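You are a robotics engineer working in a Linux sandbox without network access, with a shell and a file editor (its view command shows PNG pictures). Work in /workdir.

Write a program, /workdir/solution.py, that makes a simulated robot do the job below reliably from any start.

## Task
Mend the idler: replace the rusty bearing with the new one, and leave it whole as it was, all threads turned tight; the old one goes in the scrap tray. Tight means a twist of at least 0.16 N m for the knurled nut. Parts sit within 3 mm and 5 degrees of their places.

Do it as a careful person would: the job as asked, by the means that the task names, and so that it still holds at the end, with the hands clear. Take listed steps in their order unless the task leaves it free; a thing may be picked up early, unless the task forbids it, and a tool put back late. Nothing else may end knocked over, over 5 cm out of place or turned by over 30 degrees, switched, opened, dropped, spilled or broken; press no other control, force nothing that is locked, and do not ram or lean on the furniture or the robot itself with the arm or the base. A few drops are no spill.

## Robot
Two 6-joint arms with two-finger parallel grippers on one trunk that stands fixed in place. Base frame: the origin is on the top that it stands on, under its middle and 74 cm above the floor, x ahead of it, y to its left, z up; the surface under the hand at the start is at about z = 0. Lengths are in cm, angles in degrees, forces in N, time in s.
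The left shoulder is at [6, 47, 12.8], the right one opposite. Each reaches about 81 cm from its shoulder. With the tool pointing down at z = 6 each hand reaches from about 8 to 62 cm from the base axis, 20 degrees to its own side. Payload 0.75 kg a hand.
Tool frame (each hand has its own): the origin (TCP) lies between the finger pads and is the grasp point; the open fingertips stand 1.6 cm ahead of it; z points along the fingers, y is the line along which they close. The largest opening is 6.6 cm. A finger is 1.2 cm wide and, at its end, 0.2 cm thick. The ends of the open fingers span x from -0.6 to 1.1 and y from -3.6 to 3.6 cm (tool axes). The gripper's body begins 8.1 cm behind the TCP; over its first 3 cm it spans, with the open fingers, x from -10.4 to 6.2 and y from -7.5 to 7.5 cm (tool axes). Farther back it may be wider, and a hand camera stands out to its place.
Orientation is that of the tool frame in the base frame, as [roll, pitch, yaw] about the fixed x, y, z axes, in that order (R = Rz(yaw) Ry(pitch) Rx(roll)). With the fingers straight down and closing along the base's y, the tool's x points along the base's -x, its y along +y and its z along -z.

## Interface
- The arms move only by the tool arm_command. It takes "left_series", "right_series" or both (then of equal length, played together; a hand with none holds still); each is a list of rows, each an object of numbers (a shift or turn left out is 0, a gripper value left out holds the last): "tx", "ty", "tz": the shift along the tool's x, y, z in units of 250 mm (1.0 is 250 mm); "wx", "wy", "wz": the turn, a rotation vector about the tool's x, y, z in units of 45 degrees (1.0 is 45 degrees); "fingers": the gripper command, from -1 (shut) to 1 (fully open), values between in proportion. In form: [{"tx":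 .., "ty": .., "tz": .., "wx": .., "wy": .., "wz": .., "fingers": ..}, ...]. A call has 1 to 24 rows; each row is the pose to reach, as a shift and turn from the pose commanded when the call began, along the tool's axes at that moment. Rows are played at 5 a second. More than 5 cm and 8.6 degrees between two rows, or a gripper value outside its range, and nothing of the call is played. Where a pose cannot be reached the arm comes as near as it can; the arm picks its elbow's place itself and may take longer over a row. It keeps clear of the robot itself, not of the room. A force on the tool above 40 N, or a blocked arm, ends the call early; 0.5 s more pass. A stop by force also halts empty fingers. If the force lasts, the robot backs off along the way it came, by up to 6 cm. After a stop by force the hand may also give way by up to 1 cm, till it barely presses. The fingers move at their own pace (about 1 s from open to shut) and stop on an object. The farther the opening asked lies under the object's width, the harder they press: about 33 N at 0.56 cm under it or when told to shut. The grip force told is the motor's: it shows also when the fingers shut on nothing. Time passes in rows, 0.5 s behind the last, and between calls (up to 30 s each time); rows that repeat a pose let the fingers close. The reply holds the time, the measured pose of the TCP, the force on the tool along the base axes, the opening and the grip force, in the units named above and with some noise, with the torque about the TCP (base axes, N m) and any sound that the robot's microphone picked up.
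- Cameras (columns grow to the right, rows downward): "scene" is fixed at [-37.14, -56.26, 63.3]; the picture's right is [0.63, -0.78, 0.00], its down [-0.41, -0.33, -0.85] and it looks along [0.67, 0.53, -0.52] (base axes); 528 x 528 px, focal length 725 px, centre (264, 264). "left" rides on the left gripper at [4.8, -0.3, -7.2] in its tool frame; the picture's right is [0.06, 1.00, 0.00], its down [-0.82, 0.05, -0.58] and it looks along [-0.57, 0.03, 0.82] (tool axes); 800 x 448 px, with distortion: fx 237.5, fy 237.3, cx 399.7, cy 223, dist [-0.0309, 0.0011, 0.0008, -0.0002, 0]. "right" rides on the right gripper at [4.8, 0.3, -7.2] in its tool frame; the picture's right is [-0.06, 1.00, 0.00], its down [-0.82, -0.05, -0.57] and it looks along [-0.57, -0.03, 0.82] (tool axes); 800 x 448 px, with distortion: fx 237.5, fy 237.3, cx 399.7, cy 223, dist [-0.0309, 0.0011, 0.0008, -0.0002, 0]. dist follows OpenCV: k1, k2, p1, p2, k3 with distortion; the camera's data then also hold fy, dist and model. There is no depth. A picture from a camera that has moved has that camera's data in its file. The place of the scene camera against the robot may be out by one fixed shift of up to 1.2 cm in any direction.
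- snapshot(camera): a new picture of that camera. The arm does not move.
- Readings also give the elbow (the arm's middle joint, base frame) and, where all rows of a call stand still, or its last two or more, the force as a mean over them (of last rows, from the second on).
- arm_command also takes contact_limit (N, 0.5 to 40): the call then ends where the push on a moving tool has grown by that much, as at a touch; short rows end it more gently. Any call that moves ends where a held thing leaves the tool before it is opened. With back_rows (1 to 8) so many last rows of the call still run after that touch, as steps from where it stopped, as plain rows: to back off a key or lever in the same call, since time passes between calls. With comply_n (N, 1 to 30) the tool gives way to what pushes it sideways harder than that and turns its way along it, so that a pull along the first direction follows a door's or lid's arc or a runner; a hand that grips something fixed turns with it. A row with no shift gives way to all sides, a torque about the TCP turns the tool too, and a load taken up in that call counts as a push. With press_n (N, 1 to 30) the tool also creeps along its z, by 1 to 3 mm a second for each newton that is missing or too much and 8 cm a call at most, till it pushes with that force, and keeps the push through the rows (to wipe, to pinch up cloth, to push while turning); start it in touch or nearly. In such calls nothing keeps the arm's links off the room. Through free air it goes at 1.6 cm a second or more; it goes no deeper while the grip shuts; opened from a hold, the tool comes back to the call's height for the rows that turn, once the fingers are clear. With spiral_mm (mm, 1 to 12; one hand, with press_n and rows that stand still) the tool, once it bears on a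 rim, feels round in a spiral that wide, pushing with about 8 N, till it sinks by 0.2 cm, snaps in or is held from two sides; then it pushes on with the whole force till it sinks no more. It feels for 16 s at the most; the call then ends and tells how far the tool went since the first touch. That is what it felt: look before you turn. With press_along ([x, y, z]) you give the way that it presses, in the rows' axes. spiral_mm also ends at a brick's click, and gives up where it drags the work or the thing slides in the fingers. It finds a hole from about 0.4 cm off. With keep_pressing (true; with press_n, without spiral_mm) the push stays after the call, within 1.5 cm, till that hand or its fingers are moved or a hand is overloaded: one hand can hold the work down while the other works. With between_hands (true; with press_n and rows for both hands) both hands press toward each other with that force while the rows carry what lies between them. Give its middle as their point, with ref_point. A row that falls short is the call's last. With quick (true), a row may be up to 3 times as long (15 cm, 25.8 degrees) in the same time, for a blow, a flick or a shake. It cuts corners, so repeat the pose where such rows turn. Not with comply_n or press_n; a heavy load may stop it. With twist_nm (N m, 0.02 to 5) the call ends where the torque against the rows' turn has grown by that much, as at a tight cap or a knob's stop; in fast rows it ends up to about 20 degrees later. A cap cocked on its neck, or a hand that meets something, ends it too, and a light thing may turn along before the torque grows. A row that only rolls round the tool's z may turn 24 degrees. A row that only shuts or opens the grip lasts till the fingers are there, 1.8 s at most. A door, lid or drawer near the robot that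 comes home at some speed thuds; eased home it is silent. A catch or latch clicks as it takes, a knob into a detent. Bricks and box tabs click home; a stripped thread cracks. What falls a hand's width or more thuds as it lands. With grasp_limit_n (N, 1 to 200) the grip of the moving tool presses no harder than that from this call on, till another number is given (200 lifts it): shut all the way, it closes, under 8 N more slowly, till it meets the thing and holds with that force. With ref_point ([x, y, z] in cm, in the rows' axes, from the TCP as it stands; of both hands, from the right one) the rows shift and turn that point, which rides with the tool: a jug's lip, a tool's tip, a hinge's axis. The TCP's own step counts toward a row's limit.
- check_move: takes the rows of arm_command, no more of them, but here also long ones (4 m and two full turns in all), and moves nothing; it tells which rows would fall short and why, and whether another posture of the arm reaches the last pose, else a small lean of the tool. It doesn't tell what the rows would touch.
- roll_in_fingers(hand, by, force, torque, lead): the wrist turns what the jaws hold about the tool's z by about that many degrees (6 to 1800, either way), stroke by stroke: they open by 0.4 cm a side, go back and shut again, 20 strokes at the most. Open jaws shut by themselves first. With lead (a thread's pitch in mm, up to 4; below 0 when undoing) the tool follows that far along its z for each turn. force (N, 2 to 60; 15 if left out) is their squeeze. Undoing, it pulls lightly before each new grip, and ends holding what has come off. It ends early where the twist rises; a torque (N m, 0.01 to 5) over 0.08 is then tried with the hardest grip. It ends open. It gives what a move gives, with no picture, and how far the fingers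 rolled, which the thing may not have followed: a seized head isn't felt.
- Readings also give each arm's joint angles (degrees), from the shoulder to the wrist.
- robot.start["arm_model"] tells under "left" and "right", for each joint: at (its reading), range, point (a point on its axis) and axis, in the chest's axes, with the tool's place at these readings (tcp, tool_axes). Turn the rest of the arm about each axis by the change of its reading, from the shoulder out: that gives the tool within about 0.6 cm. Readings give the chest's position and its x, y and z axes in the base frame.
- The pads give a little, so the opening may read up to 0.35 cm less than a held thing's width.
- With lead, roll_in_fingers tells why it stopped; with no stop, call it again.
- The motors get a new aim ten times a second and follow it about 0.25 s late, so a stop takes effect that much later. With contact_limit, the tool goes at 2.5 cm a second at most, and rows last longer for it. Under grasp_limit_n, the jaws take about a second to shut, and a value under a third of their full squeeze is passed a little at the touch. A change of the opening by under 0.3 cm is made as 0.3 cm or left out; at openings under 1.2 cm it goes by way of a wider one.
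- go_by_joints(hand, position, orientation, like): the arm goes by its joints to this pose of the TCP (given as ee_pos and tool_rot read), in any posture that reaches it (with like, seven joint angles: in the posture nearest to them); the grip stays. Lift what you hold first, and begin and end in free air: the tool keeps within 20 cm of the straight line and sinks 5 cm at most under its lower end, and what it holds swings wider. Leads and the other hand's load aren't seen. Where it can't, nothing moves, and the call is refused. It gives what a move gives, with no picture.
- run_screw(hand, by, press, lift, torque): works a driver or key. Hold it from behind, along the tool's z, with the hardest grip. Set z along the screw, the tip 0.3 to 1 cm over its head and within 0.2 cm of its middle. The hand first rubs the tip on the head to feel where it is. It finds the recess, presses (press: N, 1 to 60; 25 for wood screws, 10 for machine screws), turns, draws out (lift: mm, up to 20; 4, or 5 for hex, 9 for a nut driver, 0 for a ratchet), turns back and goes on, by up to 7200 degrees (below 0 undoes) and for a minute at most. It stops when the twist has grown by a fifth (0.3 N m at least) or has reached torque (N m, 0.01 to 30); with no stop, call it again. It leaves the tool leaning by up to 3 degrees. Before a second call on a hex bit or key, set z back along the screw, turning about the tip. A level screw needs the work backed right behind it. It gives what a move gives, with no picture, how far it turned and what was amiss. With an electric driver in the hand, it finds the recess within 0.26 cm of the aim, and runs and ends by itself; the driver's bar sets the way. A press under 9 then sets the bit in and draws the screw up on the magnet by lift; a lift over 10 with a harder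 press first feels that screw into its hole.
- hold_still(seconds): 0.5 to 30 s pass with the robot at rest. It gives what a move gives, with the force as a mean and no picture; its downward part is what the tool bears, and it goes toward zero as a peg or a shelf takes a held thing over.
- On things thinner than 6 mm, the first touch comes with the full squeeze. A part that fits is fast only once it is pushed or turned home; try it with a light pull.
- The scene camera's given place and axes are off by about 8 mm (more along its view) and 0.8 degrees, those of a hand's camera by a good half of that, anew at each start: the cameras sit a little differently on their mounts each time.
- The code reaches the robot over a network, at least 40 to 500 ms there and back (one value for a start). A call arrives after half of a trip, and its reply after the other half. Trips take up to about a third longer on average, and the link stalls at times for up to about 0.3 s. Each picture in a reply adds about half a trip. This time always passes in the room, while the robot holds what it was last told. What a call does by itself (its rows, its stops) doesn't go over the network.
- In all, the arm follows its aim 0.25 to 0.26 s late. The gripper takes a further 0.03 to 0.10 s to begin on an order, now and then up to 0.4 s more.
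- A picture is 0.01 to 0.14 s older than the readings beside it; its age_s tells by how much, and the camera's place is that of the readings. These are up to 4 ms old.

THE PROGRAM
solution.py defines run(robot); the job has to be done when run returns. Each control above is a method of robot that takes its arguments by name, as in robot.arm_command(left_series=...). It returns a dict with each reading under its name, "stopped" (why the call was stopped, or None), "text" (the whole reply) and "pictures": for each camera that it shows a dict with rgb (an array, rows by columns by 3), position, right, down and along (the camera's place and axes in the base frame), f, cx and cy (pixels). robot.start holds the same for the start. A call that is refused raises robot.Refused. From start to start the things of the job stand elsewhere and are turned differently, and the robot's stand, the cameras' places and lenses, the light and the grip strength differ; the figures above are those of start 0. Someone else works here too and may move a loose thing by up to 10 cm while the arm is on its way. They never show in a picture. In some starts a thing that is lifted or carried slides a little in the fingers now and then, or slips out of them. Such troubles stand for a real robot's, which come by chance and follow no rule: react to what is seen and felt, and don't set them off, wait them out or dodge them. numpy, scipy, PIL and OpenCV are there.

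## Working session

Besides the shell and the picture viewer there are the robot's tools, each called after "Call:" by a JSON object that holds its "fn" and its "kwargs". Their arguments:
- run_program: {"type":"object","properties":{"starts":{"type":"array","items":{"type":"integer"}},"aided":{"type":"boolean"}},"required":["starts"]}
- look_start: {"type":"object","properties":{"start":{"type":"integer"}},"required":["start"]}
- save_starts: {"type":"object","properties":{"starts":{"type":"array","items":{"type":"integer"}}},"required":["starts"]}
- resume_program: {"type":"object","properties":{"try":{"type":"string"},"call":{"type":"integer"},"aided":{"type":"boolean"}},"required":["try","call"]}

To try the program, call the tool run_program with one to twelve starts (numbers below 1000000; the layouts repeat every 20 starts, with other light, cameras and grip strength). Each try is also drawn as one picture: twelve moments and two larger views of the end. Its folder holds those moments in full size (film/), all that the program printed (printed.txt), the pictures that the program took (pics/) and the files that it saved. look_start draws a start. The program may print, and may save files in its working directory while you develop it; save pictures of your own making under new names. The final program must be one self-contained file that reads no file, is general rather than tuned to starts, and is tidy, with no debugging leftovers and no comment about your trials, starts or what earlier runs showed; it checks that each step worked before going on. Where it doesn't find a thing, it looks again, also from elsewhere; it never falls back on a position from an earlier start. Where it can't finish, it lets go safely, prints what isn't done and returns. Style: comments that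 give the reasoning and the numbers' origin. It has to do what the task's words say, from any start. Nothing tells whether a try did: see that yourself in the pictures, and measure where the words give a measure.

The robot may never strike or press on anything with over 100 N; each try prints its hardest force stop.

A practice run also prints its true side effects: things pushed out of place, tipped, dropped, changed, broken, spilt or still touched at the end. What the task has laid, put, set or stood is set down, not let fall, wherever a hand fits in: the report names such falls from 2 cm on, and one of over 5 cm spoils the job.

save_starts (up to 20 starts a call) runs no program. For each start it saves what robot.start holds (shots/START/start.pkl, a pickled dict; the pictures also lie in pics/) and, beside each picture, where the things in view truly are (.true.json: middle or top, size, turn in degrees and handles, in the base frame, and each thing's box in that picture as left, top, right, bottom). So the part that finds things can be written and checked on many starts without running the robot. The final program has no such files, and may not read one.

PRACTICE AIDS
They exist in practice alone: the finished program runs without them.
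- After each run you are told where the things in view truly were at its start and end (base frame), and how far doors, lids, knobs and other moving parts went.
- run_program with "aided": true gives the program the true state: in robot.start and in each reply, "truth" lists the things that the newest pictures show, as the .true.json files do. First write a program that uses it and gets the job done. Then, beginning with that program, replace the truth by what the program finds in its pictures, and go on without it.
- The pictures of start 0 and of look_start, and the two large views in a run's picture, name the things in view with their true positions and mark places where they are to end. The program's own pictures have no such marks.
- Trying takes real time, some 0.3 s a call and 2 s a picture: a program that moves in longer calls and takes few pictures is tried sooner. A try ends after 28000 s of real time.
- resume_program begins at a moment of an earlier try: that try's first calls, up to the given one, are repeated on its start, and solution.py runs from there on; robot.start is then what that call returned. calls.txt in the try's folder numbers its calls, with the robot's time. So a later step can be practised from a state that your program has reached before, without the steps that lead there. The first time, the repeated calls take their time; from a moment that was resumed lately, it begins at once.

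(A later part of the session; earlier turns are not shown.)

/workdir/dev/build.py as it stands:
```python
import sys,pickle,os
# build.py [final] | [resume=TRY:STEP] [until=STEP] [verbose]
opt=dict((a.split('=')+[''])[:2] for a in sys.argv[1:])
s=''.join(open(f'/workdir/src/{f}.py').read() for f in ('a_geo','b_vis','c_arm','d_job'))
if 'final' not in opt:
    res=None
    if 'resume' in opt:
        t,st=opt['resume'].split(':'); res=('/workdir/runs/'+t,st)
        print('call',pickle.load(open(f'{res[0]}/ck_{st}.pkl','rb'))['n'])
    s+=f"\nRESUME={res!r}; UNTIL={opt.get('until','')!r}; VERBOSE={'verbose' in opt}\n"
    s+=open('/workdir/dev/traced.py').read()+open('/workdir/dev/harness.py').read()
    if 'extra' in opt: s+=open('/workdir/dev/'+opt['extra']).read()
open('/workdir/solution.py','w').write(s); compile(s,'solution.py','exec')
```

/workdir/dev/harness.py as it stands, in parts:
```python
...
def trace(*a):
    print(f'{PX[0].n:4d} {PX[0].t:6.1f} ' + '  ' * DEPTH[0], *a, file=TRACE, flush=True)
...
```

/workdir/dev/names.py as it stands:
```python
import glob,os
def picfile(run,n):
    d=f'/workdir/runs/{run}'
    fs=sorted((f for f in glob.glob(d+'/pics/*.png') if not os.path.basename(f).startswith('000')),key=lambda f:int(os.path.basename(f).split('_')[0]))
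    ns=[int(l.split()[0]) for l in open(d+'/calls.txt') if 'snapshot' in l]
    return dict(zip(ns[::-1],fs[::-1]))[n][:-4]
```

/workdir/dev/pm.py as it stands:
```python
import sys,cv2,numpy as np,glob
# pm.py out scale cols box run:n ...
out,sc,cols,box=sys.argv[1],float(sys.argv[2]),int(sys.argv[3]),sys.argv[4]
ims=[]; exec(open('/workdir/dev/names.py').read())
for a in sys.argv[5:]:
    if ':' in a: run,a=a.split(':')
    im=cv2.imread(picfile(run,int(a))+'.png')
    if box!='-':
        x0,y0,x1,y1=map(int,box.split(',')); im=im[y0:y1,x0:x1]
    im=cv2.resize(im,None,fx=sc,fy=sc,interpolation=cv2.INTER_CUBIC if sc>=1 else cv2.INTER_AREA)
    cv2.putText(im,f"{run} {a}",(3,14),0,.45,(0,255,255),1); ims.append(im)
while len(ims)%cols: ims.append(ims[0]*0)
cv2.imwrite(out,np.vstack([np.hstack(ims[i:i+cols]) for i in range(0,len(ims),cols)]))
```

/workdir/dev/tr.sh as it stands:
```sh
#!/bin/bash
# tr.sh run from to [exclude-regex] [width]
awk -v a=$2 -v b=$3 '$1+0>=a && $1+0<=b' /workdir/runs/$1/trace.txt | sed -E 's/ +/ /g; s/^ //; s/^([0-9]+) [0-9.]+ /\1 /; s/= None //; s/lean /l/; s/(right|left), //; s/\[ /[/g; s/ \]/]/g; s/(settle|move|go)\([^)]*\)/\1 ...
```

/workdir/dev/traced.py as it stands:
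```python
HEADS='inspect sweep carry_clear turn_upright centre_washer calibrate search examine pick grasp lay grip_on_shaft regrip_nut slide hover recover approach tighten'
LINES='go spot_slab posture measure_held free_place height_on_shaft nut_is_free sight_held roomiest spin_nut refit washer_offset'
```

Call:
{"fn": "run_program", "kwargs": {"starts": [605,625,441,442,443,450,452,453,455,456], "aided": true}}

```text
start 605: the program ran to its end; ended at 321 s after 184 calls; force stops 0; side effects: none; picture: runs/068_start605/film.png
truly, at the start (base frame, cm): idler bracket middle [41.0, 4.7, 5.5], turned -57.0 degrees; new bearing middle [38.3, 35.3, 1.5], turned -165.0 degrees; step pulley middle [41.0, 4.7, 6.4], turned -57.0 degrees; flanged bush middle [41.0, 4.7, 8.4], turned -57.0 degrees; end washer middle [41.0, 4.7, 9.9], turned -57.0 degrees; knurled nut middle [41.0, 4.7, 10.9], turned -57.0 degrees; scrap top [42.2, -27.1, 0.4], turned -122.0 degrees; scrap tray middle [42.2, -27.1, 1.3], turned -122.0 degrees; pulley leaflet middle [62.3, 1.2, 13.3], turned -87.0 degrees; spares board middle [38.6, 37.6, 0.8], turned -123.0 degrees
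truly, at the end (base frame, cm): idler bracket middle [41.0, 4.7, 5.5], turned -57.0 degrees; new bearing middle [38.3, 35.3, 1.5], turned -165.0 degrees; step pulley middle [41.0, 4.7, 6.4], turned -57.0 degrees; flanged bush middle [41.0, 4.7, 8.4], turned -57.0 degrees; end washer middle [41.0, 4.7, 9.9], turned -57.0 degrees; knurled nut middle [30.9, 18.0, 0.8], turned 95.0 degrees; scrap top [42.2, -27.1, 0.4], turned -122.0 degrees; spares board middle [38.6, 37.6, 0.8], turned -123.0 degrees; scrap tray middle [42.2, -27.1, 1.3], turned -122.0 degrees; pulley leaflet middle [62.3, 1.2, 13.3], turned -87.0 degrees
survey@0 nutoff@34 DONE 184 320.8 left wall 628 cpu 4

start 625: the program ran to its end; ended at 449 s after 276 calls; force stops 0; side effects: none; picture: runs/068_start625/film.png
truly, at the start (base frame, cm): idler bracket middle [41.0, 4.7, 5.5], turned -57.0 degrees; new bearing middle [38.3, 35.3, 1.5], turned -165.0 degrees; step pulley middle [41.0, 4.7, 6.4], turned -57.0 degrees; flanged bush middle [41.0, 4.7, 8.4], turned -57.0 degrees; end washer middle [41.0, 4.7, 9.9], turned -57.0 degrees; knurled nut middle [41.0, 4.7, 10.9], turned -57.0 degrees; scrap top [42.2, -27.1, 0.4], turned -122.0 degrees; scrap tray middle [42.2, -27.1, 1.3], turned -122.0 degrees; pulley leaflet middle [62.3, 1.2, 13.3], turned -87.0 degrees; spares board middle [38.6, 37.6, 0.8], turned -123.0 degrees
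truly, at the end (base frame, cm): idler bracket middle [41.1, 4.7, 5.5], turned -57.0 degrees; new bearing middle [38.3, 35.3, 1.5], turned -165.0 degrees; step pulley middle [41.1, 4.7, 6.4], turned -58.0 degrees; flanged bush middle [41.1, 4.7, 8.4], turned -58.0 degrees; end washer middle [41.1, 4.6, 9.9], turned -57.0 degrees; knurled nut middle [30.8, 18.1, 0.8], turned -159.0 degrees; scrap top [42.2, -27.1, 0.4], turned -122.0 degrees; spares board middle [38.6, 37.6, 0.8], turned -123.0 degrees; scrap tray middle [42.2, -27.1, 1.3], turned -122.0 degrees; pulley leaflet middle [62.3, 1.2, 13.3], turned -87.0 degrees
survey@0 nutoff@34 [141: the nut slipped out of the left hand] DONE 276 449.3 left wall 791 cpu 6

start 441: the program ran to its end; ended at 286 s after 171 calls; force stops 0; side effects: none; picture: runs/068_start441/film.png
truly, at the start (base frame, cm): idler bracket middle [21.3, 5.1, 5.5], turned -130.0 degrees; new bearing middle [40.4, 29.0, 1.5], turned -142.0 degrees; step pulley middle [21.3, 5.1, 6.4], turned -130.0 degrees; flanged bush middle [21.3, 5.1, 8.4], turned -130.0 degrees; end washer middle [21.3, 5.1, 9.9], turned -130.0 degrees; knurled nut middle [21.3, 5.1, 10.9], turned -130.0 degrees; scrap top [32.1, -24.5, 0.4], turned -89.0 degrees; scrap tray middle [32.1, -24.5, 1.3], turned -89.0 degrees; pulley leaflet middle [55.7, -0.7, 13.3], turned -97.0 degrees; spares board middle [42.7, 35.7, 0.8], turned -86.0 degrees
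truly, at the end (base frame, cm): idler bracket middle [21.3, 5.1, 5.5], turned -130.0 degrees; new bearing middle [40.4, 29.0, 1.5], turned -142.0 degrees; step pulley middle [21.3, 5.1, 6.4], turned -130.0 degrees; flanged bush middle [21.3, 5.1, 8.4], turned -130.0 degrees; end washer middle [21.3, 5.1, 9.9], turned -130.0 degrees; knurled nut middle [11.7, 19.0, 0.8], turned 32.0 degrees; scrap top [32.1, -24.5, 0.4], turned -89.0 degrees; scrap tray middle [32.1, -24.5, 1.3], turned -89.0 degrees; spares board middle [42.7, 35.7, 0.8], turned -86.0 degrees
survey@0 nutoff@33 [stall 10.91 true 10.9 -> False] [stall 11.43 true 11.4 -> True] DONE 171 286.0 left wall 575 cpu 4

start 442: the program ran to its end; ended at 269 s after 140 calls; force stops 0; side effects: none; picture: runs/068_start442/film.png
truly, at the start (base frame, cm): idler bracket middle [19.1, -6.1, 5.5], turned -112.0 degrees; new bearing middle [27.9, 32.7, 1.5], turned 116.0 degrees; step pulley middle [19.1, -6.1, 6.4], turned -112.0 degrees; flanged bush middle [19.1, -6.1, 8.4], turned -112.0 degrees; end washer middle [19.1, -6.1, 9.9], turned -112.0 degrees; knurled nut middle [19.1, -6.1, 10.9], turned -112.0 degrees; scrap top [23.8, -25.4, 0.4], turned -63.0 degrees; spares board middle [27.3, 38.4, 0.8], turned -67.0 degrees; scrap tray middle [23.8, -25.4, 1.3], turned -63.0 degrees
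truly, at the end (base frame, cm): idler bracket middle [19.1, -6.0, 5.5], turned -112.0 degrees; new bearing middle [27.9, 32.7, 1.5], turned 116.0 degrees; step pulley middle [19.1, -6.0, 6.4], turned -112.0 degrees; knurled nut middle [7.3, -18.4, 0.8], turned 122.0 degrees; scrap top [23.8, -25.4, 0.4], turned -63.0 degrees; scrap tray middle [23.8, -25.4, 1.3], turned -63.0 degrees; spares board middle [27.3, 38.4, 0.8], turned -67.0 degrees; pulley leaflet middle [45.4, 4.1, 13.3], turned -94.0 degrees
survey@0 nutoff@32 DONE 140 268.9 right wall 538 cpu 4

start 443: the program ran to its end; ended at 293 s after 145 calls; force stops 0; side effects: none; picture: runs/068_start443/film.png
truly, at the start (base frame, cm): idler bracket middle [22.4, 7.9, 5.5], turned -56.0 degrees; new bearing middle [32.6, 45.9, 1.5], turned -29.0 degrees; step pulley middle [22.4, 7.9, 6.4], turned -56.0 degrees; flanged bush middle [22.4, 7.9, 8.4], turned -56.0 degrees; end washer middle [22.4, 7.9, 9.9], turned -56.0 degrees; knurled nut middle [22.4, 7.9, 10.9], turned -56.0 degrees; scrap top [33.0, -22.7, 0.4], turned -112.0 degrees; scrap tray middle [33.0, -22.7, 1.3], turned -112.0 degrees; pulley leaflet middle [55.3, -0.3, 13.3], turned -87.0 degrees; spares board middle [30.2, 42.8, 0.8], turned -114.0 degrees
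truly, at the end (base frame, cm): idler bracket middle [22.4, 7.9, 5.5], turned -56.0 degrees; new bearing middle [32.6, 45.9, 1.5], turned -29.0 degrees; step pulley middle [22.4, 7.9, 6.4], turned -56.0 degrees; end washer middle [22.4, 7.9, 9.9], turned -56.0 degrees; knurled nut middle [9.2, 18.7, 0.8], turned 155.0 degrees; scrap top [33.0, -22.7, 0.4], turned -112.0 degrees; spares board middle [30.2, 42.8, 0.8], turned -114.0 degrees; scrap tray middle [33.0, -22.7, 1.3], turned -112.0 degrees
survey@0 nutoff@33 [stall 11.33 true 11.3 -> True] DONE 145 292.6 left wall 550 cpu 4

start 450: the program ran to its end; ended at 259 s after 149 calls; force stops 0; side effects: none; picture: runs/068_start450/film.png
truly, at the start (base frame, cm): idler bracket middle [26.4, 3.2, 5.5], turned -101.0 degrees; new bearing middle [24.0, 37.5, 1.2], turned 123.0 degrees; step pulley middle [26.4, 3.2, 6.4], turned -101.0 degrees; flanged bush middle [26.4, 3.2, 8.4], turned -101.0 degrees; end washer middle [26.4, 3.2, 9.9], turned -101.0 degrees; knurled nut middle [26.4, 3.2, 10.9], turned -101.0 degrees; scrap top [39.4, -20.9, 0.4], turned -62.0 degrees; pulley leaflet middle [52.5, 16.0, 13.3], turned -83.0 degrees; scrap tray middle [39.4, -20.9, 1.3], turned -62.0 degrees; spares board middle [28.1, 42.1, 0.8], turned -64.0 degrees
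truly, at the end (base frame, cm): idler bracket middle [26.3, 3.1, 5.5], turned -100.0 degrees; new bearing middle [24.0, 37.5, 1.2], turned 123.0 degrees; step pulley middle [26.3, 3.1, 6.4], turned -100.0 degrees; flanged bush middle [26.3, 3.1, 8.4], turned -100.0 degrees; end washer middle [26.3, 3.1, 9.9], turned -100.0 degrees; knurled nut middle [22.6, 19.7, 0.8], turned 72.0 degrees; scrap top [39.4, -20.9, 0.4], turned -62.0 degrees; spares board middle [28.1, 42.1, 0.8], turned -64.0 degrees; pulley leaflet middle [52.5, 16.0, 13.3], turned -83.0 degrees; scrap tray middle [39.4, -20.9, 1.3], turned -62.0 degrees
survey@0 nutoff@33 [stall 10.92 true 10.9 -> False] [stall 11.77 true 11.8 -> True] DONE 149 259.1 left wall 521 cpu 4

start 452: the program ran to its end; ended at 418 s after 252 calls; force stops 0; side effects: none; picture: runs/068_start452/film.png
truly, at the start (base frame, cm): idler bracket middle [26.5, 7.8, 5.5], turned -112.0 degrees; new bearing middle [27.2, 28.1, 1.5], turned -140.0 degrees; step pulley middle [26.5, 7.8, 6.4], turned -112.0 degrees; flanged bush middle [26.5, 7.8, 8.4], turned -112.0 degrees; end washer middle [26.5, 7.8, 9.9], turned -112.0 degrees; knurled nut middle [26.5, 7.8, 10.9], turned -112.0 degrees; scrap top [33.7, -26.7, 0.4], turned -75.0 degrees; pulley leaflet middle [50.0, 8.9, 13.3], turned -83.0 degrees; scrap tray middle [33.7, -26.7, 1.3], turned -75.0 degrees; spares board middle [26.8, 31.6, 0.8], turned -95.0 degrees
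truly, at the end (base frame, cm): idler bracket middle [26.5, 7.7, 5.5], turned -112.0 degrees; new bearing middle [27.2, 28.1, 1.5], turned -140.0 degrees; step pulley middle [26.5, 7.7, 6.4], turned -112.0 degrees; end washer middle [26.5, 7.7, 9.9], turned -112.0 degrees; knurled nut middle [12.9, 17.7, 0.8], turned -145.0 degrees; scrap top [33.7, -26.7, 0.4], turned -75.0 degrees; spares board middle [26.8, 31.6, 0.8], turned -95.0 degrees; scrap tray middle [33.7, -26.7, 1.3], turned -75.0 degrees; pulley leaflet middle [50.0, 8.9, 13.3], turned -83.0 degrees
survey@0 nutoff@33 [114: the nut slipped out of the left hand] DONE 252 418.3 left wall 742 cpu 7

start 453: the program ran to its end; ended at 257 s after 147 calls; force stops 0; side effects: none; picture: runs/068_start453/film.png
truly, at the start (base frame, cm): idler bracket middle [14.5, 0.5, 5.5], turned -76.0 degrees; new bearing middle [36.7, 40.4, 1.5], turned 136.0 degrees; step pulley middle [14.5, 0.5, 6.4], turned -76.0 degrees; end washer middle [14.5, 0.5, 9.9], turned -76.0 degrees; knurled nut middle [14.5, 0.5, 10.9], turned -76.0 degrees; scrap top [39.0, -12.8, 0.4], turned -101.0 degrees; scrap tray middle [39.0, -12.8, 1.3], turned -101.0 degrees; pulley leaflet middle [55.2, 22.5, 13.3], turned -88.0 degrees; spares board middle [33.2, 39.0, 0.8], turned -57.0 degrees
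truly, at the end (base frame, cm): idler bracket middle [14.5, 0.5, 5.5], turned -76.0 degrees; step pulley middle [14.5, 0.5, 6.4], turned -76.0 degrees; end washer middle [14.5, 0.5, 9.9], turned -76.0 degrees; knurled nut middle [18.2, 17.1, 0.8], turned 122.0 degrees; scrap top [39.0, -12.8, 0.4], turned -101.0 degrees; spares board middle [33.2, 39.0, 0.8], turned -57.0 degrees; pulley leaflet middle [55.2, 22.5, 13.3], turned -88.0 degrees; scrap tray middle [39.0, -12.8, 1.3], turned -101.0 degrees
survey@0 nutoff@33 [stall 10.83 true 10.8 -> False] [stall 11.49 true 11.5 -> True] DONE 147 257.0 left wall 518 cpu 4

start 455: the program ran to its end; ended at 278 s after 149 calls; force stops 0; side effects: none; picture: runs/068_start455/film.png
truly, at the start (base frame, cm): idler bracket middle [14.6, 2.6, 5.5], turned -87.0 degrees; new bearing middle [21.3, 28.9, 1.5], turned -85.0 degrees; step pulley middle [14.6, 2.6, 6.4], turned -87.0 degrees; end washer middle [14.6, 2.6, 9.9], turned -87.0 degrees; knurled nut middle [14.6, 2.6, 10.9], turned -87.0 degrees; scrap top [22.7, -19.7, 0.4], turned -85.0 degrees; pulley leaflet middle [39.7, 12.6, 13.3], turned -94.0 degrees; scrap tray middle [22.7, -19.7, 1.3], turned -85.0 degrees; spares board middle [21.5, 35.7, 0.8], turned -128.0 degrees
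truly, at the end (base frame, cm): idler bracket middle [14.6, 2.6, 5.5], turned -87.0 degrees; new bearing middle [21.3, 28.9, 1.5], turned -85.0 degrees; step pulley middle [14.6, 2.6, 6.4], turned -87.0 degrees; flanged bush middle [14.6, 2.6, 8.4], turned -87.0 degrees; end washer middle [14.6, 2.6, 9.9], turned -87.0 degrees; knurled nut middle [9.6, 18.6, 0.8], turned 96.0 degrees; scrap top [22.7, -19.7, 0.4], turned -85.0 degrees; spares board middle [21.5, 35.7, 0.8], turned -128.0 degrees; pulley leaflet middle [39.7, 12.6, 13.3], turned -94.0 degrees; scrap tray middle [22.7, -19.7, 1.3], turned -85.0 degrees
survey@0 nutoff@33 [stall 10.79 true 10.8 -> False] [stall 11.30 true 11.3 -> True] DONE 149 277.2 left wall 539 cpu 4

start 456: the program ran to its end; ended at 264 s after 132 calls; force stops 0; side effects: none; picture: runs/068_start456/film.png
truly, at the start (base frame, cm): idler bracket middle [15.0, -5.7, 5.5], turned -137.0 degrees; new bearing middle [25.0, 35.5, 1.0], turned -164.0 degrees; step pulley middle [15.0, -5.7, 6.4], turned -137.0 degrees; flanged bush middle [15.0, -5.7, 8.4], turned -137.0 degrees; end washer middle [15.0, -5.7, 9.9], turned -137.0 degrees; knurled nut middle [15.0, -5.7, 10.9], turned -137.0 degrees; scrap top [25.7, -26.3, 0.4], turned -91.0 degrees; scrap tray middle [25.7, -26.3, 1.3], turned -91.0 degrees; spares board middle [33.4, 32.3, 0.8], turned -66.0 degrees; pulley leaflet middle [48.4, -12.4, 13.3], turned -92.0 degrees
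truly, at the end (base frame, cm): idler bracket middle [15.0, -5.7, 5.5], turned -137.0 degrees; new bearing middle [25.0, 35.5, 1.0], turned -164.0 degrees; step pulley middle [15.0, -5.7, 6.4], turned -137.0 degrees; knurled nut middle [5.8, -19.2, 0.8], turned 125.0 degrees; scrap top [25.7, -26.3, 0.4], turned -91.0 degrees; scrap tray middle [25.7, -26.3, 1.3], turned -91.0 degrees; spares board middle [33.4, 32.3, 0.8], turned -66.0 degrees; pulley leaflet middle [48.4, -12.4, 13.3], turned -92.0 degrees
survey@0 nutoff@32 [stall 11.14 true 11.1 -> True] DONE 132 263.8 right wall 549 cpu 4
```

```bash
cd /workdir && X="TRUE (step|fl|end|sp|scrap|new)| roll\(-10|sighted|free_place|roomiest| \. tip"; dev/tr.sh 068_start625 138 141 "$X" 130; dev/tr.sh 068_start452 111 114 "$X" 130; python3 dev/build.py final; rm -rf tmp/src_final2; cp -r src tmp/src_final2; cp solution.py tmp/solution_final2.py; diff tmp/solution_final1.py solution.py; awk 'length>120' solution.py | wc -l
```

```text
139 nut_is_free(-30) = True tip [0.08 -0.45 12.15] l1.0 q5 -156 open 2.46 Mz -0.04 part [-0.01 -0.06 11.39]/1.0 
140 move tip [0.08 -0.35 13.14] l1.0 q5 -156 open 2.46 Mz 0.04 part [0. 0.02 12.37]/1.0 
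141 TROUBLE the nut slipped out of the left hand
141 STOPPED stopped in row 19 (left hand): the held thing left the tool; the commanded pose is now the measured one F [-3.3, 4.5, 
141 SOUND heard: thud
112 nut_is_free(-30) = True tip [0.01 -0.59 12.2] l1.2 q5 -145 open 2.57 Mz 0.04 part [0. -0.27 11.55]/1.2 
113 move tip [0.13 -0.4 13.04] l0.2 q5 -146 open 2.57 Mz 0.04 part [0.14 -0.07 12.39]/0.3 
114 TROUBLE the nut slipped out of the left hand
114 STOPPED stopped in row 10 (left hand): the held thing left the tool; the commanded pose is now the measured one F [-0.9, -0.9,
769c769
<     def press(self, newtons, drop=0.):
---
>     def press(self, newtons, drop=0., aside=(0, 0)):
773,774c773,774
<         q[[2, 4]] += np.linalg.pinv(jacobian(self.side, q)[:3, [2, 4]]) @ [0, 0, -drop]
<         self.way = np.array([0, 0, np.sign(newtons), 0, -np.sign(drop), 0])
---
>         q[[2, 4]] += np.linalg.pinv(jacobian(self.side, q)[:3, [2, 4]]) @ [*aside, -drop]
>         self.way = np.array([0, 0, np.sign(newtons), 0, np.sign(q[4] - self.q[4]), 0])
1545a1546,1550
>     def sight_held(self):
>         """Measures the bracket and the held part in one picture, and tells whether both were seen."""
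>         picture = self.main.snap()
>         return all([self.sight(self.main, .03, picture), self.measure_held(self.main, picture)])
> 
1551,1553c1556
<             picture = arm.snap()
<             self.sight(arm, .03, picture)
<             self.measure_held(arm, picture)
---
>             self.sight_held()
1632a1636
>         The hand is kept over the shaft, or it would creep aside and drag the lightened bracket.
1636c1640
<         heights = [min(arm.held_height(), STUD_TOP)]
---
>         heights = [arm.held_height()]
1638c1642
<             arm.press(-2, -.2)  # the elbow's spring adds 25 N per cm
---
>             arm.press(-2, -.2, (arm.bracket() - arm.tool() @ arm.held)[:2, 3])
1644c1648,1651
<         arm.press(.5)
---
>         # It may be the joints' friction that has stopped the hand, with the nut already off.
>         if self.sight_held() and arm.held_height() > STUD_TOP + .15:
>             return True
>         arm.press(.5, max(arm.held_height() - STUD_TOP, 0))
0
```

Call:
{"fn": "run_program", "kwargs": {"starts": [1012,1013,1014,1015,1016,1017,1018,1019,1020,1021,1022,1023]}}

```text
start 1012: the program ran to its end; ended at 846 s after 490 calls; force stops 0; side effects: none; picture: runs/069_start1012/film.png
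truly, at the start (base frame, cm): idler bracket middle [26.5, 7.8, 5.5], turned -112.0 degrees; new bearing middle [27.2, 28.1, 1.5], turned -140.0 degrees; step pulley middle [26.5, 7.8, 6.4], turned -112.0 degrees; flanged bush middle [26.5, 7.8, 8.4], turned -112.0 degrees; end washer middle [26.5, 7.8, 9.9], turned -112.0 degrees; knurled nut middle [26.5, 7.8, 10.9], turned -112.0 degrees; scrap top [33.7, -26.7, 0.4], turned -75.0 degrees; pulley leaflet middle [50.0, 8.9, 13.3], turned -83.0 degrees; scrap tray middle [33.7, -26.7, 1.3], turned -75.0 degrees; spares board middle [26.8, 31.6, 0.8], turned -95.0 degrees
truly, at the end (base frame, cm): idler bracket middle [26.2, 8.1, 5.5], turned -116.0 degrees; step pulley middle [26.2, 8.1, 6.4], turned -123.0 degrees; flanged bush middle [26.2, 8.1, 8.4], turned -123.0 degrees; end washer middle [26.2, 8.0, 9.9], turned -121.0 degrees; knurled nut middle [26.2, 8.1, 10.9], turned -106.0 degrees; rusty bearing middle [33.7, -26.6, 1.0], turned 178.0 degrees; scrap top [33.7, -26.7, 0.4], turned -75.0 degrees; spares board middle [26.8, 31.6, 0.8], turned -95.0 degrees; scrap tray middle [33.7, -26.7, 1.3], turned -75.0 degrees; pulley leaflet middle [50.0, 8.9, 13.3], turned -83.0 degrees
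The idler has its new bearing, the nut is tight and the rusty bearing is in the scrap tray.

start 1013: the program ran to its end; ended at 1033 s after 543 calls; force stops 0; side effects: none; picture: runs/069_start1013/film.png
truly, at the start (base frame, cm): idler bracket middle [14.5, 0.5, 5.5], turned -76.0 degrees; new bearing middle [36.7, 40.4, 1.5], turned 136.0 degrees; step pulley middle [14.5, 0.5, 6.4], turned -76.0 degrees; flanged bush middle [14.5, 0.5, 8.4], turned -76.0 degrees; end washer middle [14.5, 0.5, 9.9], turned -76.0 degrees; knurled nut middle [14.5, 0.5, 10.9], turned -76.0 degrees; scrap top [39.0, -12.8, 0.4], turned -101.0 degrees; pulley leaflet middle [55.2, 22.5, 13.3], turned -88.0 degrees; scrap tray middle [39.0, -12.8, 1.3], turned -101.0 degrees; spares board middle [33.2, 39.0, 0.8], turned -57.0 degrees
truly, at the end (base frame, cm): idler bracket middle [14.1, 0.9, 5.5], turned -81.0 degrees; step pulley middle [14.1, 0.9, 6.4], turned -76.0 degrees; flanged bush middle [14.1, 0.9, 8.4], turned -76.0 degrees; end washer middle [14.1, 0.9, 9.9], turned -79.0 degrees; knurled nut middle [14.1, 0.9, 10.9], turned -46.0 degrees; rusty bearing middle [39.3, -12.9, 1.0], turned -127.0 degrees; scrap top [39.0, -12.8, 0.4], turned -101.0 degrees; spares board middle [33.2, 39.0, 0.8], turned -57.0 degrees; pulley leaflet middle [55.2, 22.5, 13.3], turned -88.0 degrees; scrap tray middle [39.0, -12.8, 1.3], turned -101.0 degrees
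The idler has its new bearing, the nut is tight and the rusty bearing is in the scrap tray.

start 1014: the program ran to its end; ended at 830 s after 484 calls; force stops 0; side effects: none; picture: runs/069_start1014/film.png
truly, at the start (base frame, cm): idler bracket middle [12.7, 17.8, 5.5], turned -93.0 degrees; new bearing middle [26.8, 27.8, 1.5], turned 9.0 degrees; step pulley middle [12.7, 17.8, 6.4], turned -93.0 degrees; end washer middle [12.7, 17.8, 9.9], turned -93.0 degrees; knurled nut middle [12.7, 17.8, 10.9], turned -93.0 degrees; scrap top [16.7, -29.8, 0.4], turned -92.0 degrees; spares board middle [26.6, 35.3, 0.8], turned -117.0 degrees; scrap tray middle [16.7, -29.8, 1.3], turned -92.0 degrees
truly, at the end (base frame, cm): idler bracket middle [12.7, 17.9, 5.5], turned -92.0 degrees; step pulley middle [12.7, 17.9, 6.4], turned -98.0 degrees; end washer middle [12.7, 17.9, 9.9], turned -96.0 degrees; knurled nut middle [12.7, 17.9, 10.9], turned -59.0 degrees; rusty bearing middle [16.6, -29.7, 1.0], turned -155.0 degrees; scrap top [16.7, -29.8, 0.4], turned -92.0 degrees; spares board middle [26.6, 35.3, 0.8], turned -117.0 degrees; scrap tray middle [16.7, -29.8, 1.3], turned -92.0 degrees; pulley leaflet middle [37.4, -5.7, 13.3], turned -93.0 degrees
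The idler has its new bearing, the nut is tight and the rusty bearing is in the scrap tray.

start 1015: the program ran to its end; ended at 876 s after 499 calls; force stops 0; side effects: none; picture: runs/069_start1015/film.png
truly, at the start (base frame, cm): idler bracket middle [14.6, 2.6, 5.5], turned -87.0 degrees; new bearing middle [21.3, 28.9, 1.5], turned -85.0 degrees; step pulley middle [14.6, 2.6, 6.4], turned -87.0 degrees; end washer middle [14.6, 2.6, 9.9], turned -87.0 degrees; knurled nut middle [14.6, 2.6, 10.9], turned -87.0 degrees; scrap top [22.7, -19.7, 0.4], turned -85.0 degrees; pulley leaflet middle [39.7, 12.6, 13.3], turned -94.0 degrees; scrap tray middle [22.7, -19.7, 1.3], turned -85.0 degrees; spares board middle [21.5, 35.7, 0.8], turned -128.0 degrees
truly, at the end (base frame, cm): idler bracket middle [14.6, 2.6, 5.5], turned -87.0 degrees; step pulley middle [14.6, 2.6, 6.4], turned -90.0 degrees; end washer middle [14.6, 2.6, 9.9], turned -88.0 degrees; knurled nut middle [14.6, 2.6, 10.9], turned -84.0 degrees; rusty bearing middle [23.1, -19.5, 1.0], turned -125.0 degrees; scrap top [22.7, -19.7, 0.4], turned -85.0 degrees; spares board middle [21.5, 35.7, 0.8], turned -128.0 degrees; pulley leaflet middle [39.7, 12.6, 13.3], turned -94.0 degrees; scrap tray middle [22.7, -19.7, 1.3], turned -85.0 degrees
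The idler has its new bearing, the nut is tight and the rusty bearing is in the scrap tray.

start 1016: the program ran to its end; ended at 1126 s after 565 calls; force stops 0; side effects: none; picture: runs/069_start1016/film.png
truly, at the start (base frame, cm): idler bracket middle [15.0, -5.7, 5.5], turned -137.0 degrees; new bearing middle [25.0, 35.5, 1.0], turned -164.0 degrees; step pulley middle [15.0, -5.7, 6.4], turned -137.0 degrees; flanged bush middle [15.0, -5.7, 8.4], turned -137.0 degrees; end washer middle [15.0, -5.7, 9.9], turned -137.0 degrees; knurled nut middle [15.0, -5.7, 10.9], turned -137.0 degrees; scrap top [25.7, -26.3, 0.4], turned -91.0 degrees; spares board middle [33.4, 32.3, 0.8], turned -66.0 degrees; scrap tray middle [25.7, -26.3, 1.3], turned -91.0 degrees; pulley leaflet middle [48.4, -12.4, 13.3], turned -92.0 degrees
truly, at the end (base frame, cm): idler bracket middle [14.0, -5.8, 5.5], turned -128.0 degrees; new bearing middle [14.0, -5.8, 3.4], turned 121.0 degrees; step pulley middle [14.0, -5.8, 6.4], turned -124.0 degrees; flanged bush middle [14.0, -5.8, 8.4], turned -124.0 degrees; end washer middle [14.0, -5.8, 9.9], turned -124.0 degrees; knurled nut middle [14.0, -5.8, 10.9], turned -83.0 degrees; rusty bearing middle [26.1, -26.5, 1.0], turned 145.0 degrees; scrap top [25.7, -26.3, 0.4], turned -91.0 degrees; spares board middle [33.4, 32.3, 0.8], turned -66.0 degrees; scrap tray middle [25.7, -26.3, 1.3], turned -91.0 degrees; pulley leaflet middle [48.4, -12.4, 13.3], turned -92.0 degrees
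The idler has its new bearing, the nut is tight and the rusty bearing is in the scrap tray.

start 1017: the program ran to its end; ended at 1072 s after 573 calls; force stops 0; side effects: none; picture: runs/069_start1017/film.png
truly, at the start (base frame, cm): idler bracket middle [16.6, 8.7, 5.5], turned -113.0 degrees; new bearing middle [29.5, 28.7, 1.1], turned 31.0 degrees; step pulley middle [16.6, 8.7, 6.4], turned -113.0 degrees; end washer middle [16.6, 8.7, 9.9], turned -113.0 degrees; knurled nut middle [16.6, 8.7, 10.9], turned -113.0 degrees; scrap top [38.2, -28.5, 0.4], turned -85.0 degrees; spares board middle [35.2, 31.1, 0.8], turned -86.0 degrees; pulley leaflet middle [52.5, 10.6, 13.3], turned -91.0 degrees; scrap tray middle [38.2, -28.5, 1.3], turned -85.0 degrees
truly, at the end (base frame, cm): idler bracket middle [16.6, 8.8, 5.5], turned -114.0 degrees; step pulley middle [16.6, 8.8, 6.4], turned -100.0 degrees; end washer middle [16.6, 8.8, 9.9], turned -100.0 degrees; knurled nut middle [16.6, 8.8, 10.9], turned -60.0 degrees; rusty bearing middle [38.5, -28.5, 1.0], turned -155.0 degrees; scrap top [38.2, -28.5, 0.4], turned -85.0 degrees; spares board middle [35.2, 31.1, 0.8], turned -86.0 degrees; scrap tray middle [38.2, -28.5, 1.3], turned -85.0 degrees; pulley leaflet middle [52.5, 10.6, 13.3], turned -91.0 degrees
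The idler has its new bearing, the nut is tight and the rusty bearing is in the scrap tray.

start 1018: the program ran to its end; ended at 1033 s after 672 calls; force stops 0; side effects: none; picture: runs/069_start1018/film.png
truly, at the start (base frame, cm): idler bracket middle [24.7, -1.2, 5.5], turned -115.0 degrees; new bearing middle [25.1, 44.0, 1.3], turned 8.0 degrees; step pulley middle [24.7, -1.2, 6.4], turned -115.0 degrees; flanged bush middle [24.7, -1.2, 8.4], turned -115.0 degrees; end washer middle [24.7, -1.2, 9.9], turned -115.0 degrees; knurled nut middle [24.7, -1.2, 10.9], turned -115.0 degrees; scrap top [31.1, -24.5, 0.4], turned -75.0 degrees; pulley leaflet middle [49.3, 0.0, 13.3], turned -86.0 degrees; scrap tray middle [31.1, -24.5, 1.3], turned -75.0 degrees; spares board middle [28.6, 37.5, 0.8], turned -69.0 degrees
truly, at the end (base frame, cm): idler bracket middle [24.6, -1.3, 5.5], turned -116.0 degrees; new bearing middle [24.6, -1.3, 3.4], turned -38.0 degrees; step pulley middle [24.7, -1.3, 6.4], turned -123.0 degrees; flanged bush middle [24.7, -1.3, 8.4], turned -123.0 degrees; end washer middle [24.7, -1.3, 9.9], turned -119.0 degrees; knurled nut middle [24.6, -1.3, 10.9], turned -82.0 degrees; rusty bearing middle [31.2, -24.3, 1.0], turned -153.0 degrees; scrap top [31.1, -24.5, 0.4], turned -75.0 degrees; spares board middle [28.6, 37.5, 0.8], turned -69.0 degrees; scrap tray middle [31.1, -24.5, 1.3], turned -75.0 degrees; pulley leaflet middle [49.3, 0.0, 13.3], turned -86.0 degrees
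The idler has its new bearing, the nut is tight and the rusty bearing is in the scrap tray.

start 1019: the program ran to its end; ended at 941 s after 558 calls; force stops 0; side effects: none; picture: runs/069_start1019/film.png
truly, at the start (base frame, cm): idler bracket middle [32.6, 11.2, 5.5], turned -132.0 degrees; new bearing middle [33.8, 39.5, 1.5], turned -139.0 degrees; step pulley middle [32.6, 11.2, 6.4], turned -132.0 degrees; flanged bush middle [32.6, 11.2, 8.4], turned -132.0 degrees; end washer middle [32.6, 11.2, 9.9], turned -132.0 degrees; knurled nut middle [32.6, 11.2, 10.9], turned -132.0 degrees; scrap top [34.6, -28.9, 0.4], turned -61.0 degrees; pulley leaflet middle [54.4, 9.7, 13.3], turned -90.0 degrees; scrap tray middle [34.6, -28.9, 1.3], turned -61.0 degrees; spares board middle [31.9, 36.9, 0.8], turned -104.0 degrees
truly, at the end (base frame, cm): idler bracket middle [32.6, 11.2, 5.5], turned -133.0 degrees; step pulley middle [32.6, 11.2, 6.4], turned -128.0 degrees; end washer middle [32.6, 11.2, 9.9], turned -129.0 degrees; knurled nut middle [32.6, 11.2, 10.9], turned -108.0 degrees; rusty bearing middle [34.7, -28.6, 1.0], turned 171.0 degrees; scrap top [34.6, -28.9, 0.4], turned -61.0 degrees; spares board middle [31.9, 36.9, 0.8], turned -104.0 degrees; scrap tray middle [34.6, -28.9, 1.3], turned -61.0 degrees; pulley leaflet middle [54.4, 9.7, 13.3], turned -90.0 degrees
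The idler has its new bearing, the nut is tight and the rusty bearing is in the scrap tray.

start 1020: the program ran to its end; ended at 996 s after 511 calls; force stops 0; side effects: none; picture: runs/069_start1020/film.png
truly, at the start (base frame, cm): idler bracket middle [22.5, -7.5, 5.5], turned -139.0 degrees; new bearing middle [33.2, 19.4, 1.1], turned -25.0 degrees; step pulley middle [22.5, -7.5, 6.4], turned -139.0 degrees; flanged bush middle [22.5, -7.5, 8.4], turned -139.0 degrees; end washer middle [22.5, -7.5, 9.9], turned -139.0 degrees; knurled nut middle [22.5, -7.5, 10.9], turned -139.0 degrees; scrap top [28.3, -32.3, 0.4], turned -126.0 degrees; scrap tray middle [28.3, -32.3, 1.3], turned -126.0 degrees; pulley leaflet middle [48.4, -5.3, 13.3], turned -92.0 degrees; spares board middle [28.1, 24.3, 0.8], turned -98.0 degrees
truly, at the end (base frame, cm): idler bracket middle [22.3, -7.5, 5.5], turned -137.0 degrees; new bearing middle [22.3, -7.5, 3.4], turned 107.0 degrees; step pulley middle [22.3, -7.5, 6.4], turned -139.0 degrees; flanged bush middle [22.3, -7.5, 8.4], turned -139.0 degrees; end washer middle [22.3, -7.5, 9.9], turned -138.0 degrees; knurled nut middle [22.3, -7.5, 10.9], turned -98.0 degrees; rusty bearing middle [28.4, -32.5, 1.0], turned 126.0 degrees; scrap top [28.3, -32.3, 0.4], turned -126.0 degrees; scrap tray middle [28.3, -32.3, 1.3], turned -126.0 degrees; spares board middle [28.1, 24.3, 0.8], turned -98.0 degrees; pulley leaflet middle [48.4, -5.3, 13.3], turned -92.0 degrees
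The idler has its new bearing, the nut is tight and the rusty bearing is in the scrap tray.

start 1021: the program ran to its end; ended at 865 s after 538 calls; force stops 0; side effects: none; picture: runs/069_start1021/film.png
truly, at the start (base frame, cm): idler bracket middle [21.3, 5.1, 5.5], turned -130.0 degrees; new bearing middle [40.4, 29.0, 1.5], turned -142.0 degrees; step pulley middle [21.3, 5.1, 6.4], turned -130.0 degrees; flanged bush middle [21.3, 5.1, 8.4], turned -130.0 degrees; end washer middle [21.3, 5.1, 9.9], turned -130.0 degrees; knurled nut middle [21.3, 5.1, 10.9], turned -130.0 degrees; scrap top [32.1, -24.5, 0.4], turned -89.0 degrees; scrap tray middle [32.1, -24.5, 1.3], turned -89.0 degrees; pulley leaflet middle [55.7, -0.7, 13.3], turned -97.0 degrees; spares board middle [42.7, 35.7, 0.8], turned -86.0 degrees
truly, at the end (base frame, cm): idler bracket middle [20.5, 5.2, 5.5], turned -138.0 degrees; step pulley middle [20.5, 5.1, 6.4], turned -141.0 degrees; flanged bush middle [20.5, 5.1, 8.4], turned -141.0 degrees; end washer middle [20.5, 5.1, 9.9], turned -140.0 degrees; knurled nut middle [20.5, 5.2, 10.9], turned 153.0 degrees; rusty bearing middle [32.2, -24.6, 1.0], turned -172.0 degrees; scrap top [32.1, -24.5, 0.4], turned -89.0 degrees; spares board middle [42.7, 35.7, 0.8], turned -86.0 degrees; scrap tray middle [32.1, -24.5, 1.3], turned -89.0 degrees
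The idler has its new bearing, the nut is tight and the rusty bearing is in the scrap tray.

start 1022: the program ran to its end; ended at 1100 s after 637 calls; force stops 0; side effects: none; picture: runs/069_start1022/film.png
truly, at the start (base frame, cm): idler bracket middle [19.1, -6.1, 5.5], turned -112.0 degrees; new bearing middle [27.9, 32.7, 1.5], turned 116.0 degrees; step pulley middle [19.1, -6.1, 6.4], turned -112.0 degrees; flanged bush middle [19.1, -6.1, 8.4], turned -112.0 degrees; end washer middle [19.1, -6.1, 9.9], turned -112.0 degrees; knurled nut middle [19.1, -6.1, 10.9], turned -112.0 degrees; scrap top [23.8, -25.4, 0.4], turned -63.0 degrees; scrap tray middle [23.8, -25.4, 1.3], turned -63.0 degrees; spares board middle [27.3, 38.4, 0.8], turned -67.0 degrees; pulley leaflet middle [45.4, 4.1, 13.3], turned -94.0 degrees
truly, at the end (base frame, cm): idler bracket middle [19.1, -6.1, 5.5], turned -112.0 degrees; new bearing middle [19.1, -6.1, 3.4], turned 71.0 degrees; step pulley middle [19.1, -6.1, 6.4], turned -115.0 degrees; flanged bush middle [19.1, -6.1, 8.4], turned -115.0 degrees; end washer middle [19.1, -6.1, 9.9], turned -114.0 degrees; knurled nut middle [19.1, -6.1, 10.9], turned -86.0 degrees; rusty bearing middle [23.9, -25.3, 1.0], turned -147.0 degrees; scrap top [23.9, -25.4, 0.4], turned -63.0 degrees; spares board middle [27.3, 38.4, 0.8], turned -67.0 degrees; scrap tray middle [23.9, -25.4, 1.3], turned -63.0 degrees; pulley leaflet middle [45.4, 4.1, 13.3], turned -94.0 degrees
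The idler has its new bearing, the nut is tight and the rusty bearing is in the scrap tray.

start 1023: the program ran to its end; ended at 985 s after 502 calls; force stops 0; side effects: none; picture: runs/069_start1023/film.png
truly, at the start (base frame, cm): idler bracket middle [22.4, 7.9, 5.5], turned -56.0 degrees; new bearing middle [32.6, 45.9, 1.5], turned -29.0 degrees; step pulley middle [22.4, 7.9, 6.4], turned -56.0 degrees; flanged bush middle [22.4, 7.9, 8.4], turned -56.0 degrees; end washer middle [22.4, 7.9, 9.9], turned -56.0 degrees; knurled nut middle [22.4, 7.9, 10.9], turned -56.0 degrees; scrap top [33.0, -22.7, 0.4], turned -112.0 degrees; pulley leaflet middle [55.3, -0.3, 13.3], turned -87.0 degrees; scrap tray middle [33.0, -22.7, 1.3], turned -112.0 degrees; spares board middle [30.2, 42.8, 0.8], turned -114.0 degrees
truly, at the end (base frame, cm): idler bracket middle [22.3, 8.0, 5.5], turned -57.0 degrees; step pulley middle [22.2, 7.9, 6.4], turned -54.0 degrees; flanged bush middle [22.2, 7.9, 8.4], turned -54.0 degrees; end washer middle [22.3, 7.9, 9.9], turned -56.0 degrees; knurled nut middle [22.3, 8.0, 10.9], turned -14.0 degrees; rusty bearing middle [33.1, -22.8, 1.0], turned -162.0 degrees; scrap top [33.0, -22.7, 0.4], turned -112.0 degrees; spares board middle [30.2, 42.8, 0.8], turned -114.0 degrees; scrap tray middle [33.0, -22.7, 1.3], turned -112.0 degrees
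The idler has its new bearing, the nut is tight and the rusty bearing is in the scrap tray.
```

```bash
cd /workdir && tail -32 runs/069_start1021/calls.txt | awk '{printf "%s:%.1f:%s  ", $1,$2-p,substr($4,1,1); p=$2} END {print ""}'; python3 - <<'E'
import glob,re
out=[]
for r in sorted(glob.glob('runs/0[56]*')):
    try: T=open(r+'/trace.txt').read()
    except: continue
    if '===== rest' not in T: continue
    n=re.findall(r'TRUE knurled nut \[.*?, .*?, (.*?)\] \S+ (\S+)',T)[-1]; b=re.findall(r'TRUE idler bracket \[.*?\] \S+ (\S+)',T)[-1]
    out.append(round((float(n[1])-float(b)+180)%360-180))
print(sorted(out))
# long runs of move+picture pairs mark searches
for r in sorted(glob.glob('runs/069*')):
    s=''.join(l.split()[3][0] for l in open(r+'/calls.txt'))
    print(r,len(s),[(m.start()+1,len(m[0])) for m in re.finditer(r'(a{1,2}s){5,}',s) if m.start()>40],[m.start()+1 for m in re.finditer('ss',s)])
E
```

```text
507:817.6:a  508:1.4:a  509:1.2:a  510:4.2:a  511:0.1:s  512:1.9:a  513:0.1:s  514:1.9:a  515:0.0:s  516:1.3:a  517:2.2:a  518:1.0:a  519:5.6:a  520:1.6:a  521:1.2:a  522:1.6:a  523:0.1:s  524:1.3:a  525:1.2:a  526:1.6:a  527:1.1:a  528:1.2:a  529:1.2:a  530:1.2:a  531:1.2:a  532:1.2:a  533:1.0:a  534:1.6:a  535:2.0:a  536:0.0:s  537:5.6:a  538:0.7:a  
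[-161, -54, -36, -13, 0, 0, 1, 3, 14, 20, 25, 26, 27, 29, 30, 30, 31, 33, 33, 36, 37, 37, 38, 38, 41, 44, 44, 45, 46, 46, 46, 48, 48, 49, 51, 52, 53, 54, 56, 57, 58, 60, 61, 62, 71, 87]
runs/069_start1012 490 [(142, 30), (194, 26), (232, 12), (269, 18), (298, 17), (327, 19), (359, 19), (383, 18)] [286, 345, 381, 400]
runs/069_start1013 543 [(157, 32), (199, 36), (300, 20), (336, 17), (370, 18), (402, 19), (426, 13)] [319, 387, 424, 445]
runs/069_start1014 484 [(136, 24), (170, 37), (220, 12), (265, 18), (299, 17), (328, 19), (348, 12), (366, 21), (392, 18)] [282, 346, 390, 409]
runs/069_start1015 499 [(142, 30), (195, 21), (230, 20), (264, 18), (283, 12), (298, 15), (327, 13), (368, 17), (390, 18)] [281, 347, 388, 407]
runs/069_start1016 565 [(137, 28), (175, 48), (239, 17), (264, 13), (300, 15), (336, 25), (373, 14), (418, 27), (450, 13)] [323, 394, 448, 469]
runs/069_start1017 573 [(137, 37), (201, 24), (238, 12), (282, 18), (313, 16), (374, 15), (402, 13), (439, 19), (463, 17)] [299, 337, 422, 461, 479]
runs/069_start1018 672 [(151, 30), (207, 36), (256, 20), (289, 18), (351, 17), (378, 18), (410, 19), (434, 43), (542, 19), (566, 19)] [306, 395, 432, 514, 564, 584]
runs/069_start1019 558 [(158, 34), (202, 36), (290, 19), (337, 15), (362, 18), (416, 15), (436, 13)] [308, 379, 434, 457]
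runs/069_start1020 511 [(131, 36), (190, 32), (238, 26), (278, 12), (298, 10), (310, 29), (350, 18), (385, 21), (411, 18)] [296, 367, 409, 428]
runs/069_start1021 538 [(183, 26), (233, 20), (307, 17), (341, 17), (405, 21), (431, 17)] [323, 391, 429, 447]
runs/069_start1022 637 [(154, 34), (212, 26), (251, 13), (295, 17), (330, 25), (447, 13), (486, 23)] [311, 466, 512, 535]
runs/069_start1023 502 [(149, 28), (199, 26), (238, 20), (273, 18), (307, 19), (336, 18), (355, 12), (372, 21), (398, 13)] [290, 353, 396, 417]
```

View /workdir/runs/069_start1018/film.png

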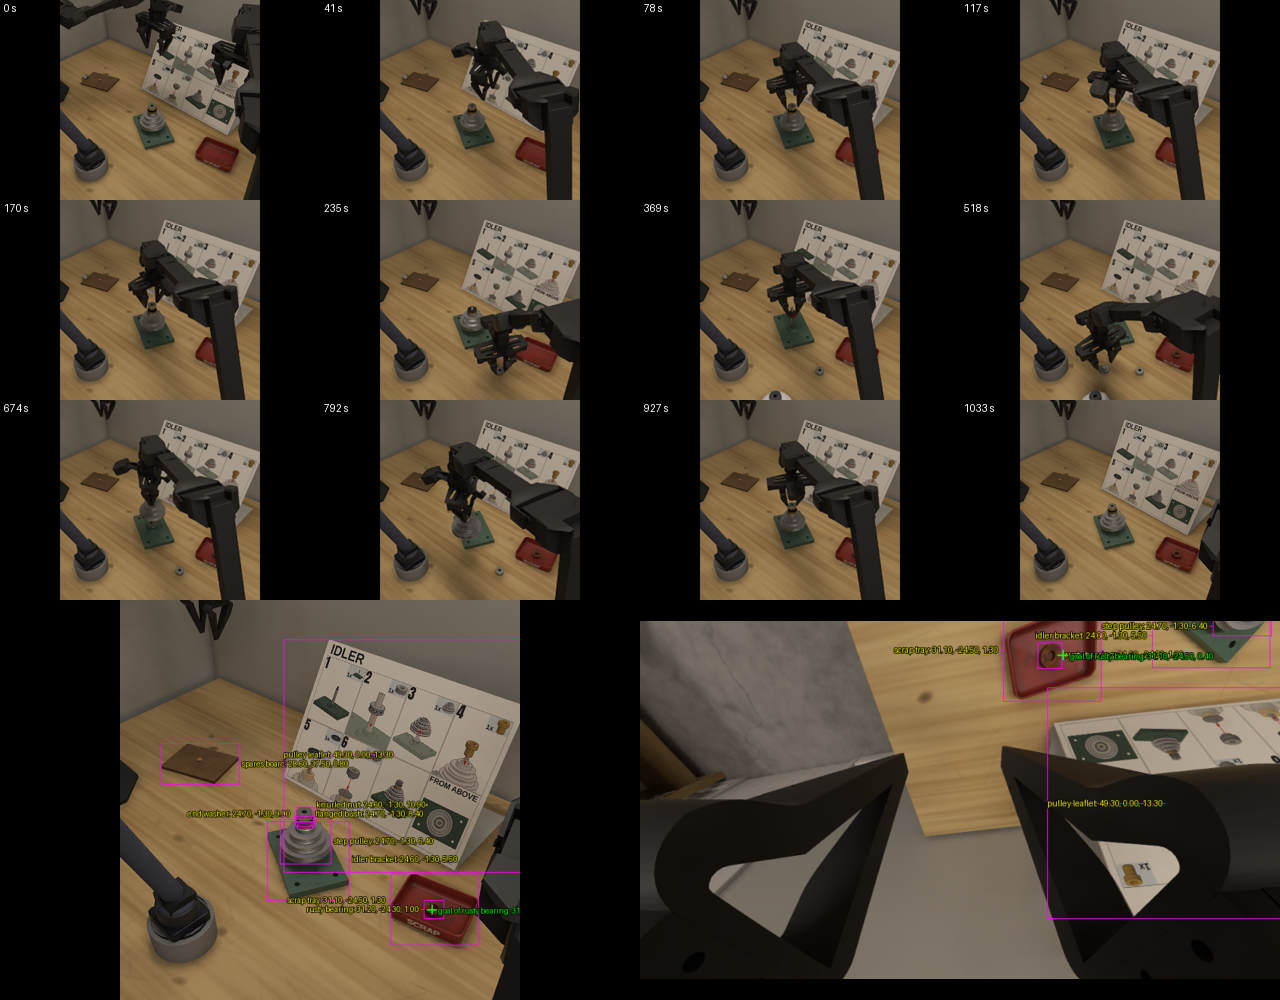

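```bash
cd /workdir && for r in 069_start1018:440:545 069_start1022:345:470; do IFS=: read R a b <<< $r; awk -v a=$a -v b=$b '{d=$2-p; p=$2} $1>=a && $1<=b {if ($4=="snapshot") printf "[%s] ", $1; else printf "%.0f ", d} END {print ""}' runs/$R/calls.txt; done
```

```text
[440] 2 2 [443] 2 [445] 2 [447] 2 [449] 2 [451] 2 [453] 2 [455] 2 [457] 2 [459] 2 [461] 2 [463] 2 [465] 2 [467] 2 [469] 2 [471] 2 [473] 6 3 [476] 2 1 1 1 1 1 1 1 1 1 1 1 3 [490] 1 1 1 1 2 1 1 [498] 2 [500] 1 1 [503] 2 1 [506] 2 1 1 1 [511] 2 2 [514] [515] 5 3 [518] 2 [520] 1 1 [523] 2 [525] 1 1 1 1 1 1 1 1 1 [535] 1 1 1 1 1 1 1 2 [544] 2 
5 [346] 5 [348] 5 [350] 5 [352] 5 [354] 1 2 1 1 1 1 1 1 2 5 [365] 5 [367] 5 [369] 1 2 4 [373] 1 2 1 1 2 1 2 [381] 1 3 [384] 3 [386] 1 1 1 1 1 2 5 [394] 5 [396] 1 2 1 1 1 1 1 1 2 5 [407] 5 [409] 1 2 4 [413] 1 1 1 1 2 1 2 [421] 1 3 [424] 3 [426] 1 1 1 1 1 2 5 [434] 5 [436] 1 1 1 1 2 5 [443] 5 [445] 1 2 4 [449] 2 4 [452] 2 [454] 1 1 [457] 2 [459] 3 1 1 [463] 2 2 [466] [467] 6 4 [470] 
```

```bash
cd /workdir && python3 dev/pm.py tmp/m69.png .8 4 200,20,600,320 069_start1018:440 455 473 476 490 498 503 515 069_start1022:354 369 373 384 409 413 445 467 && echo ok
```

```text
ok
```

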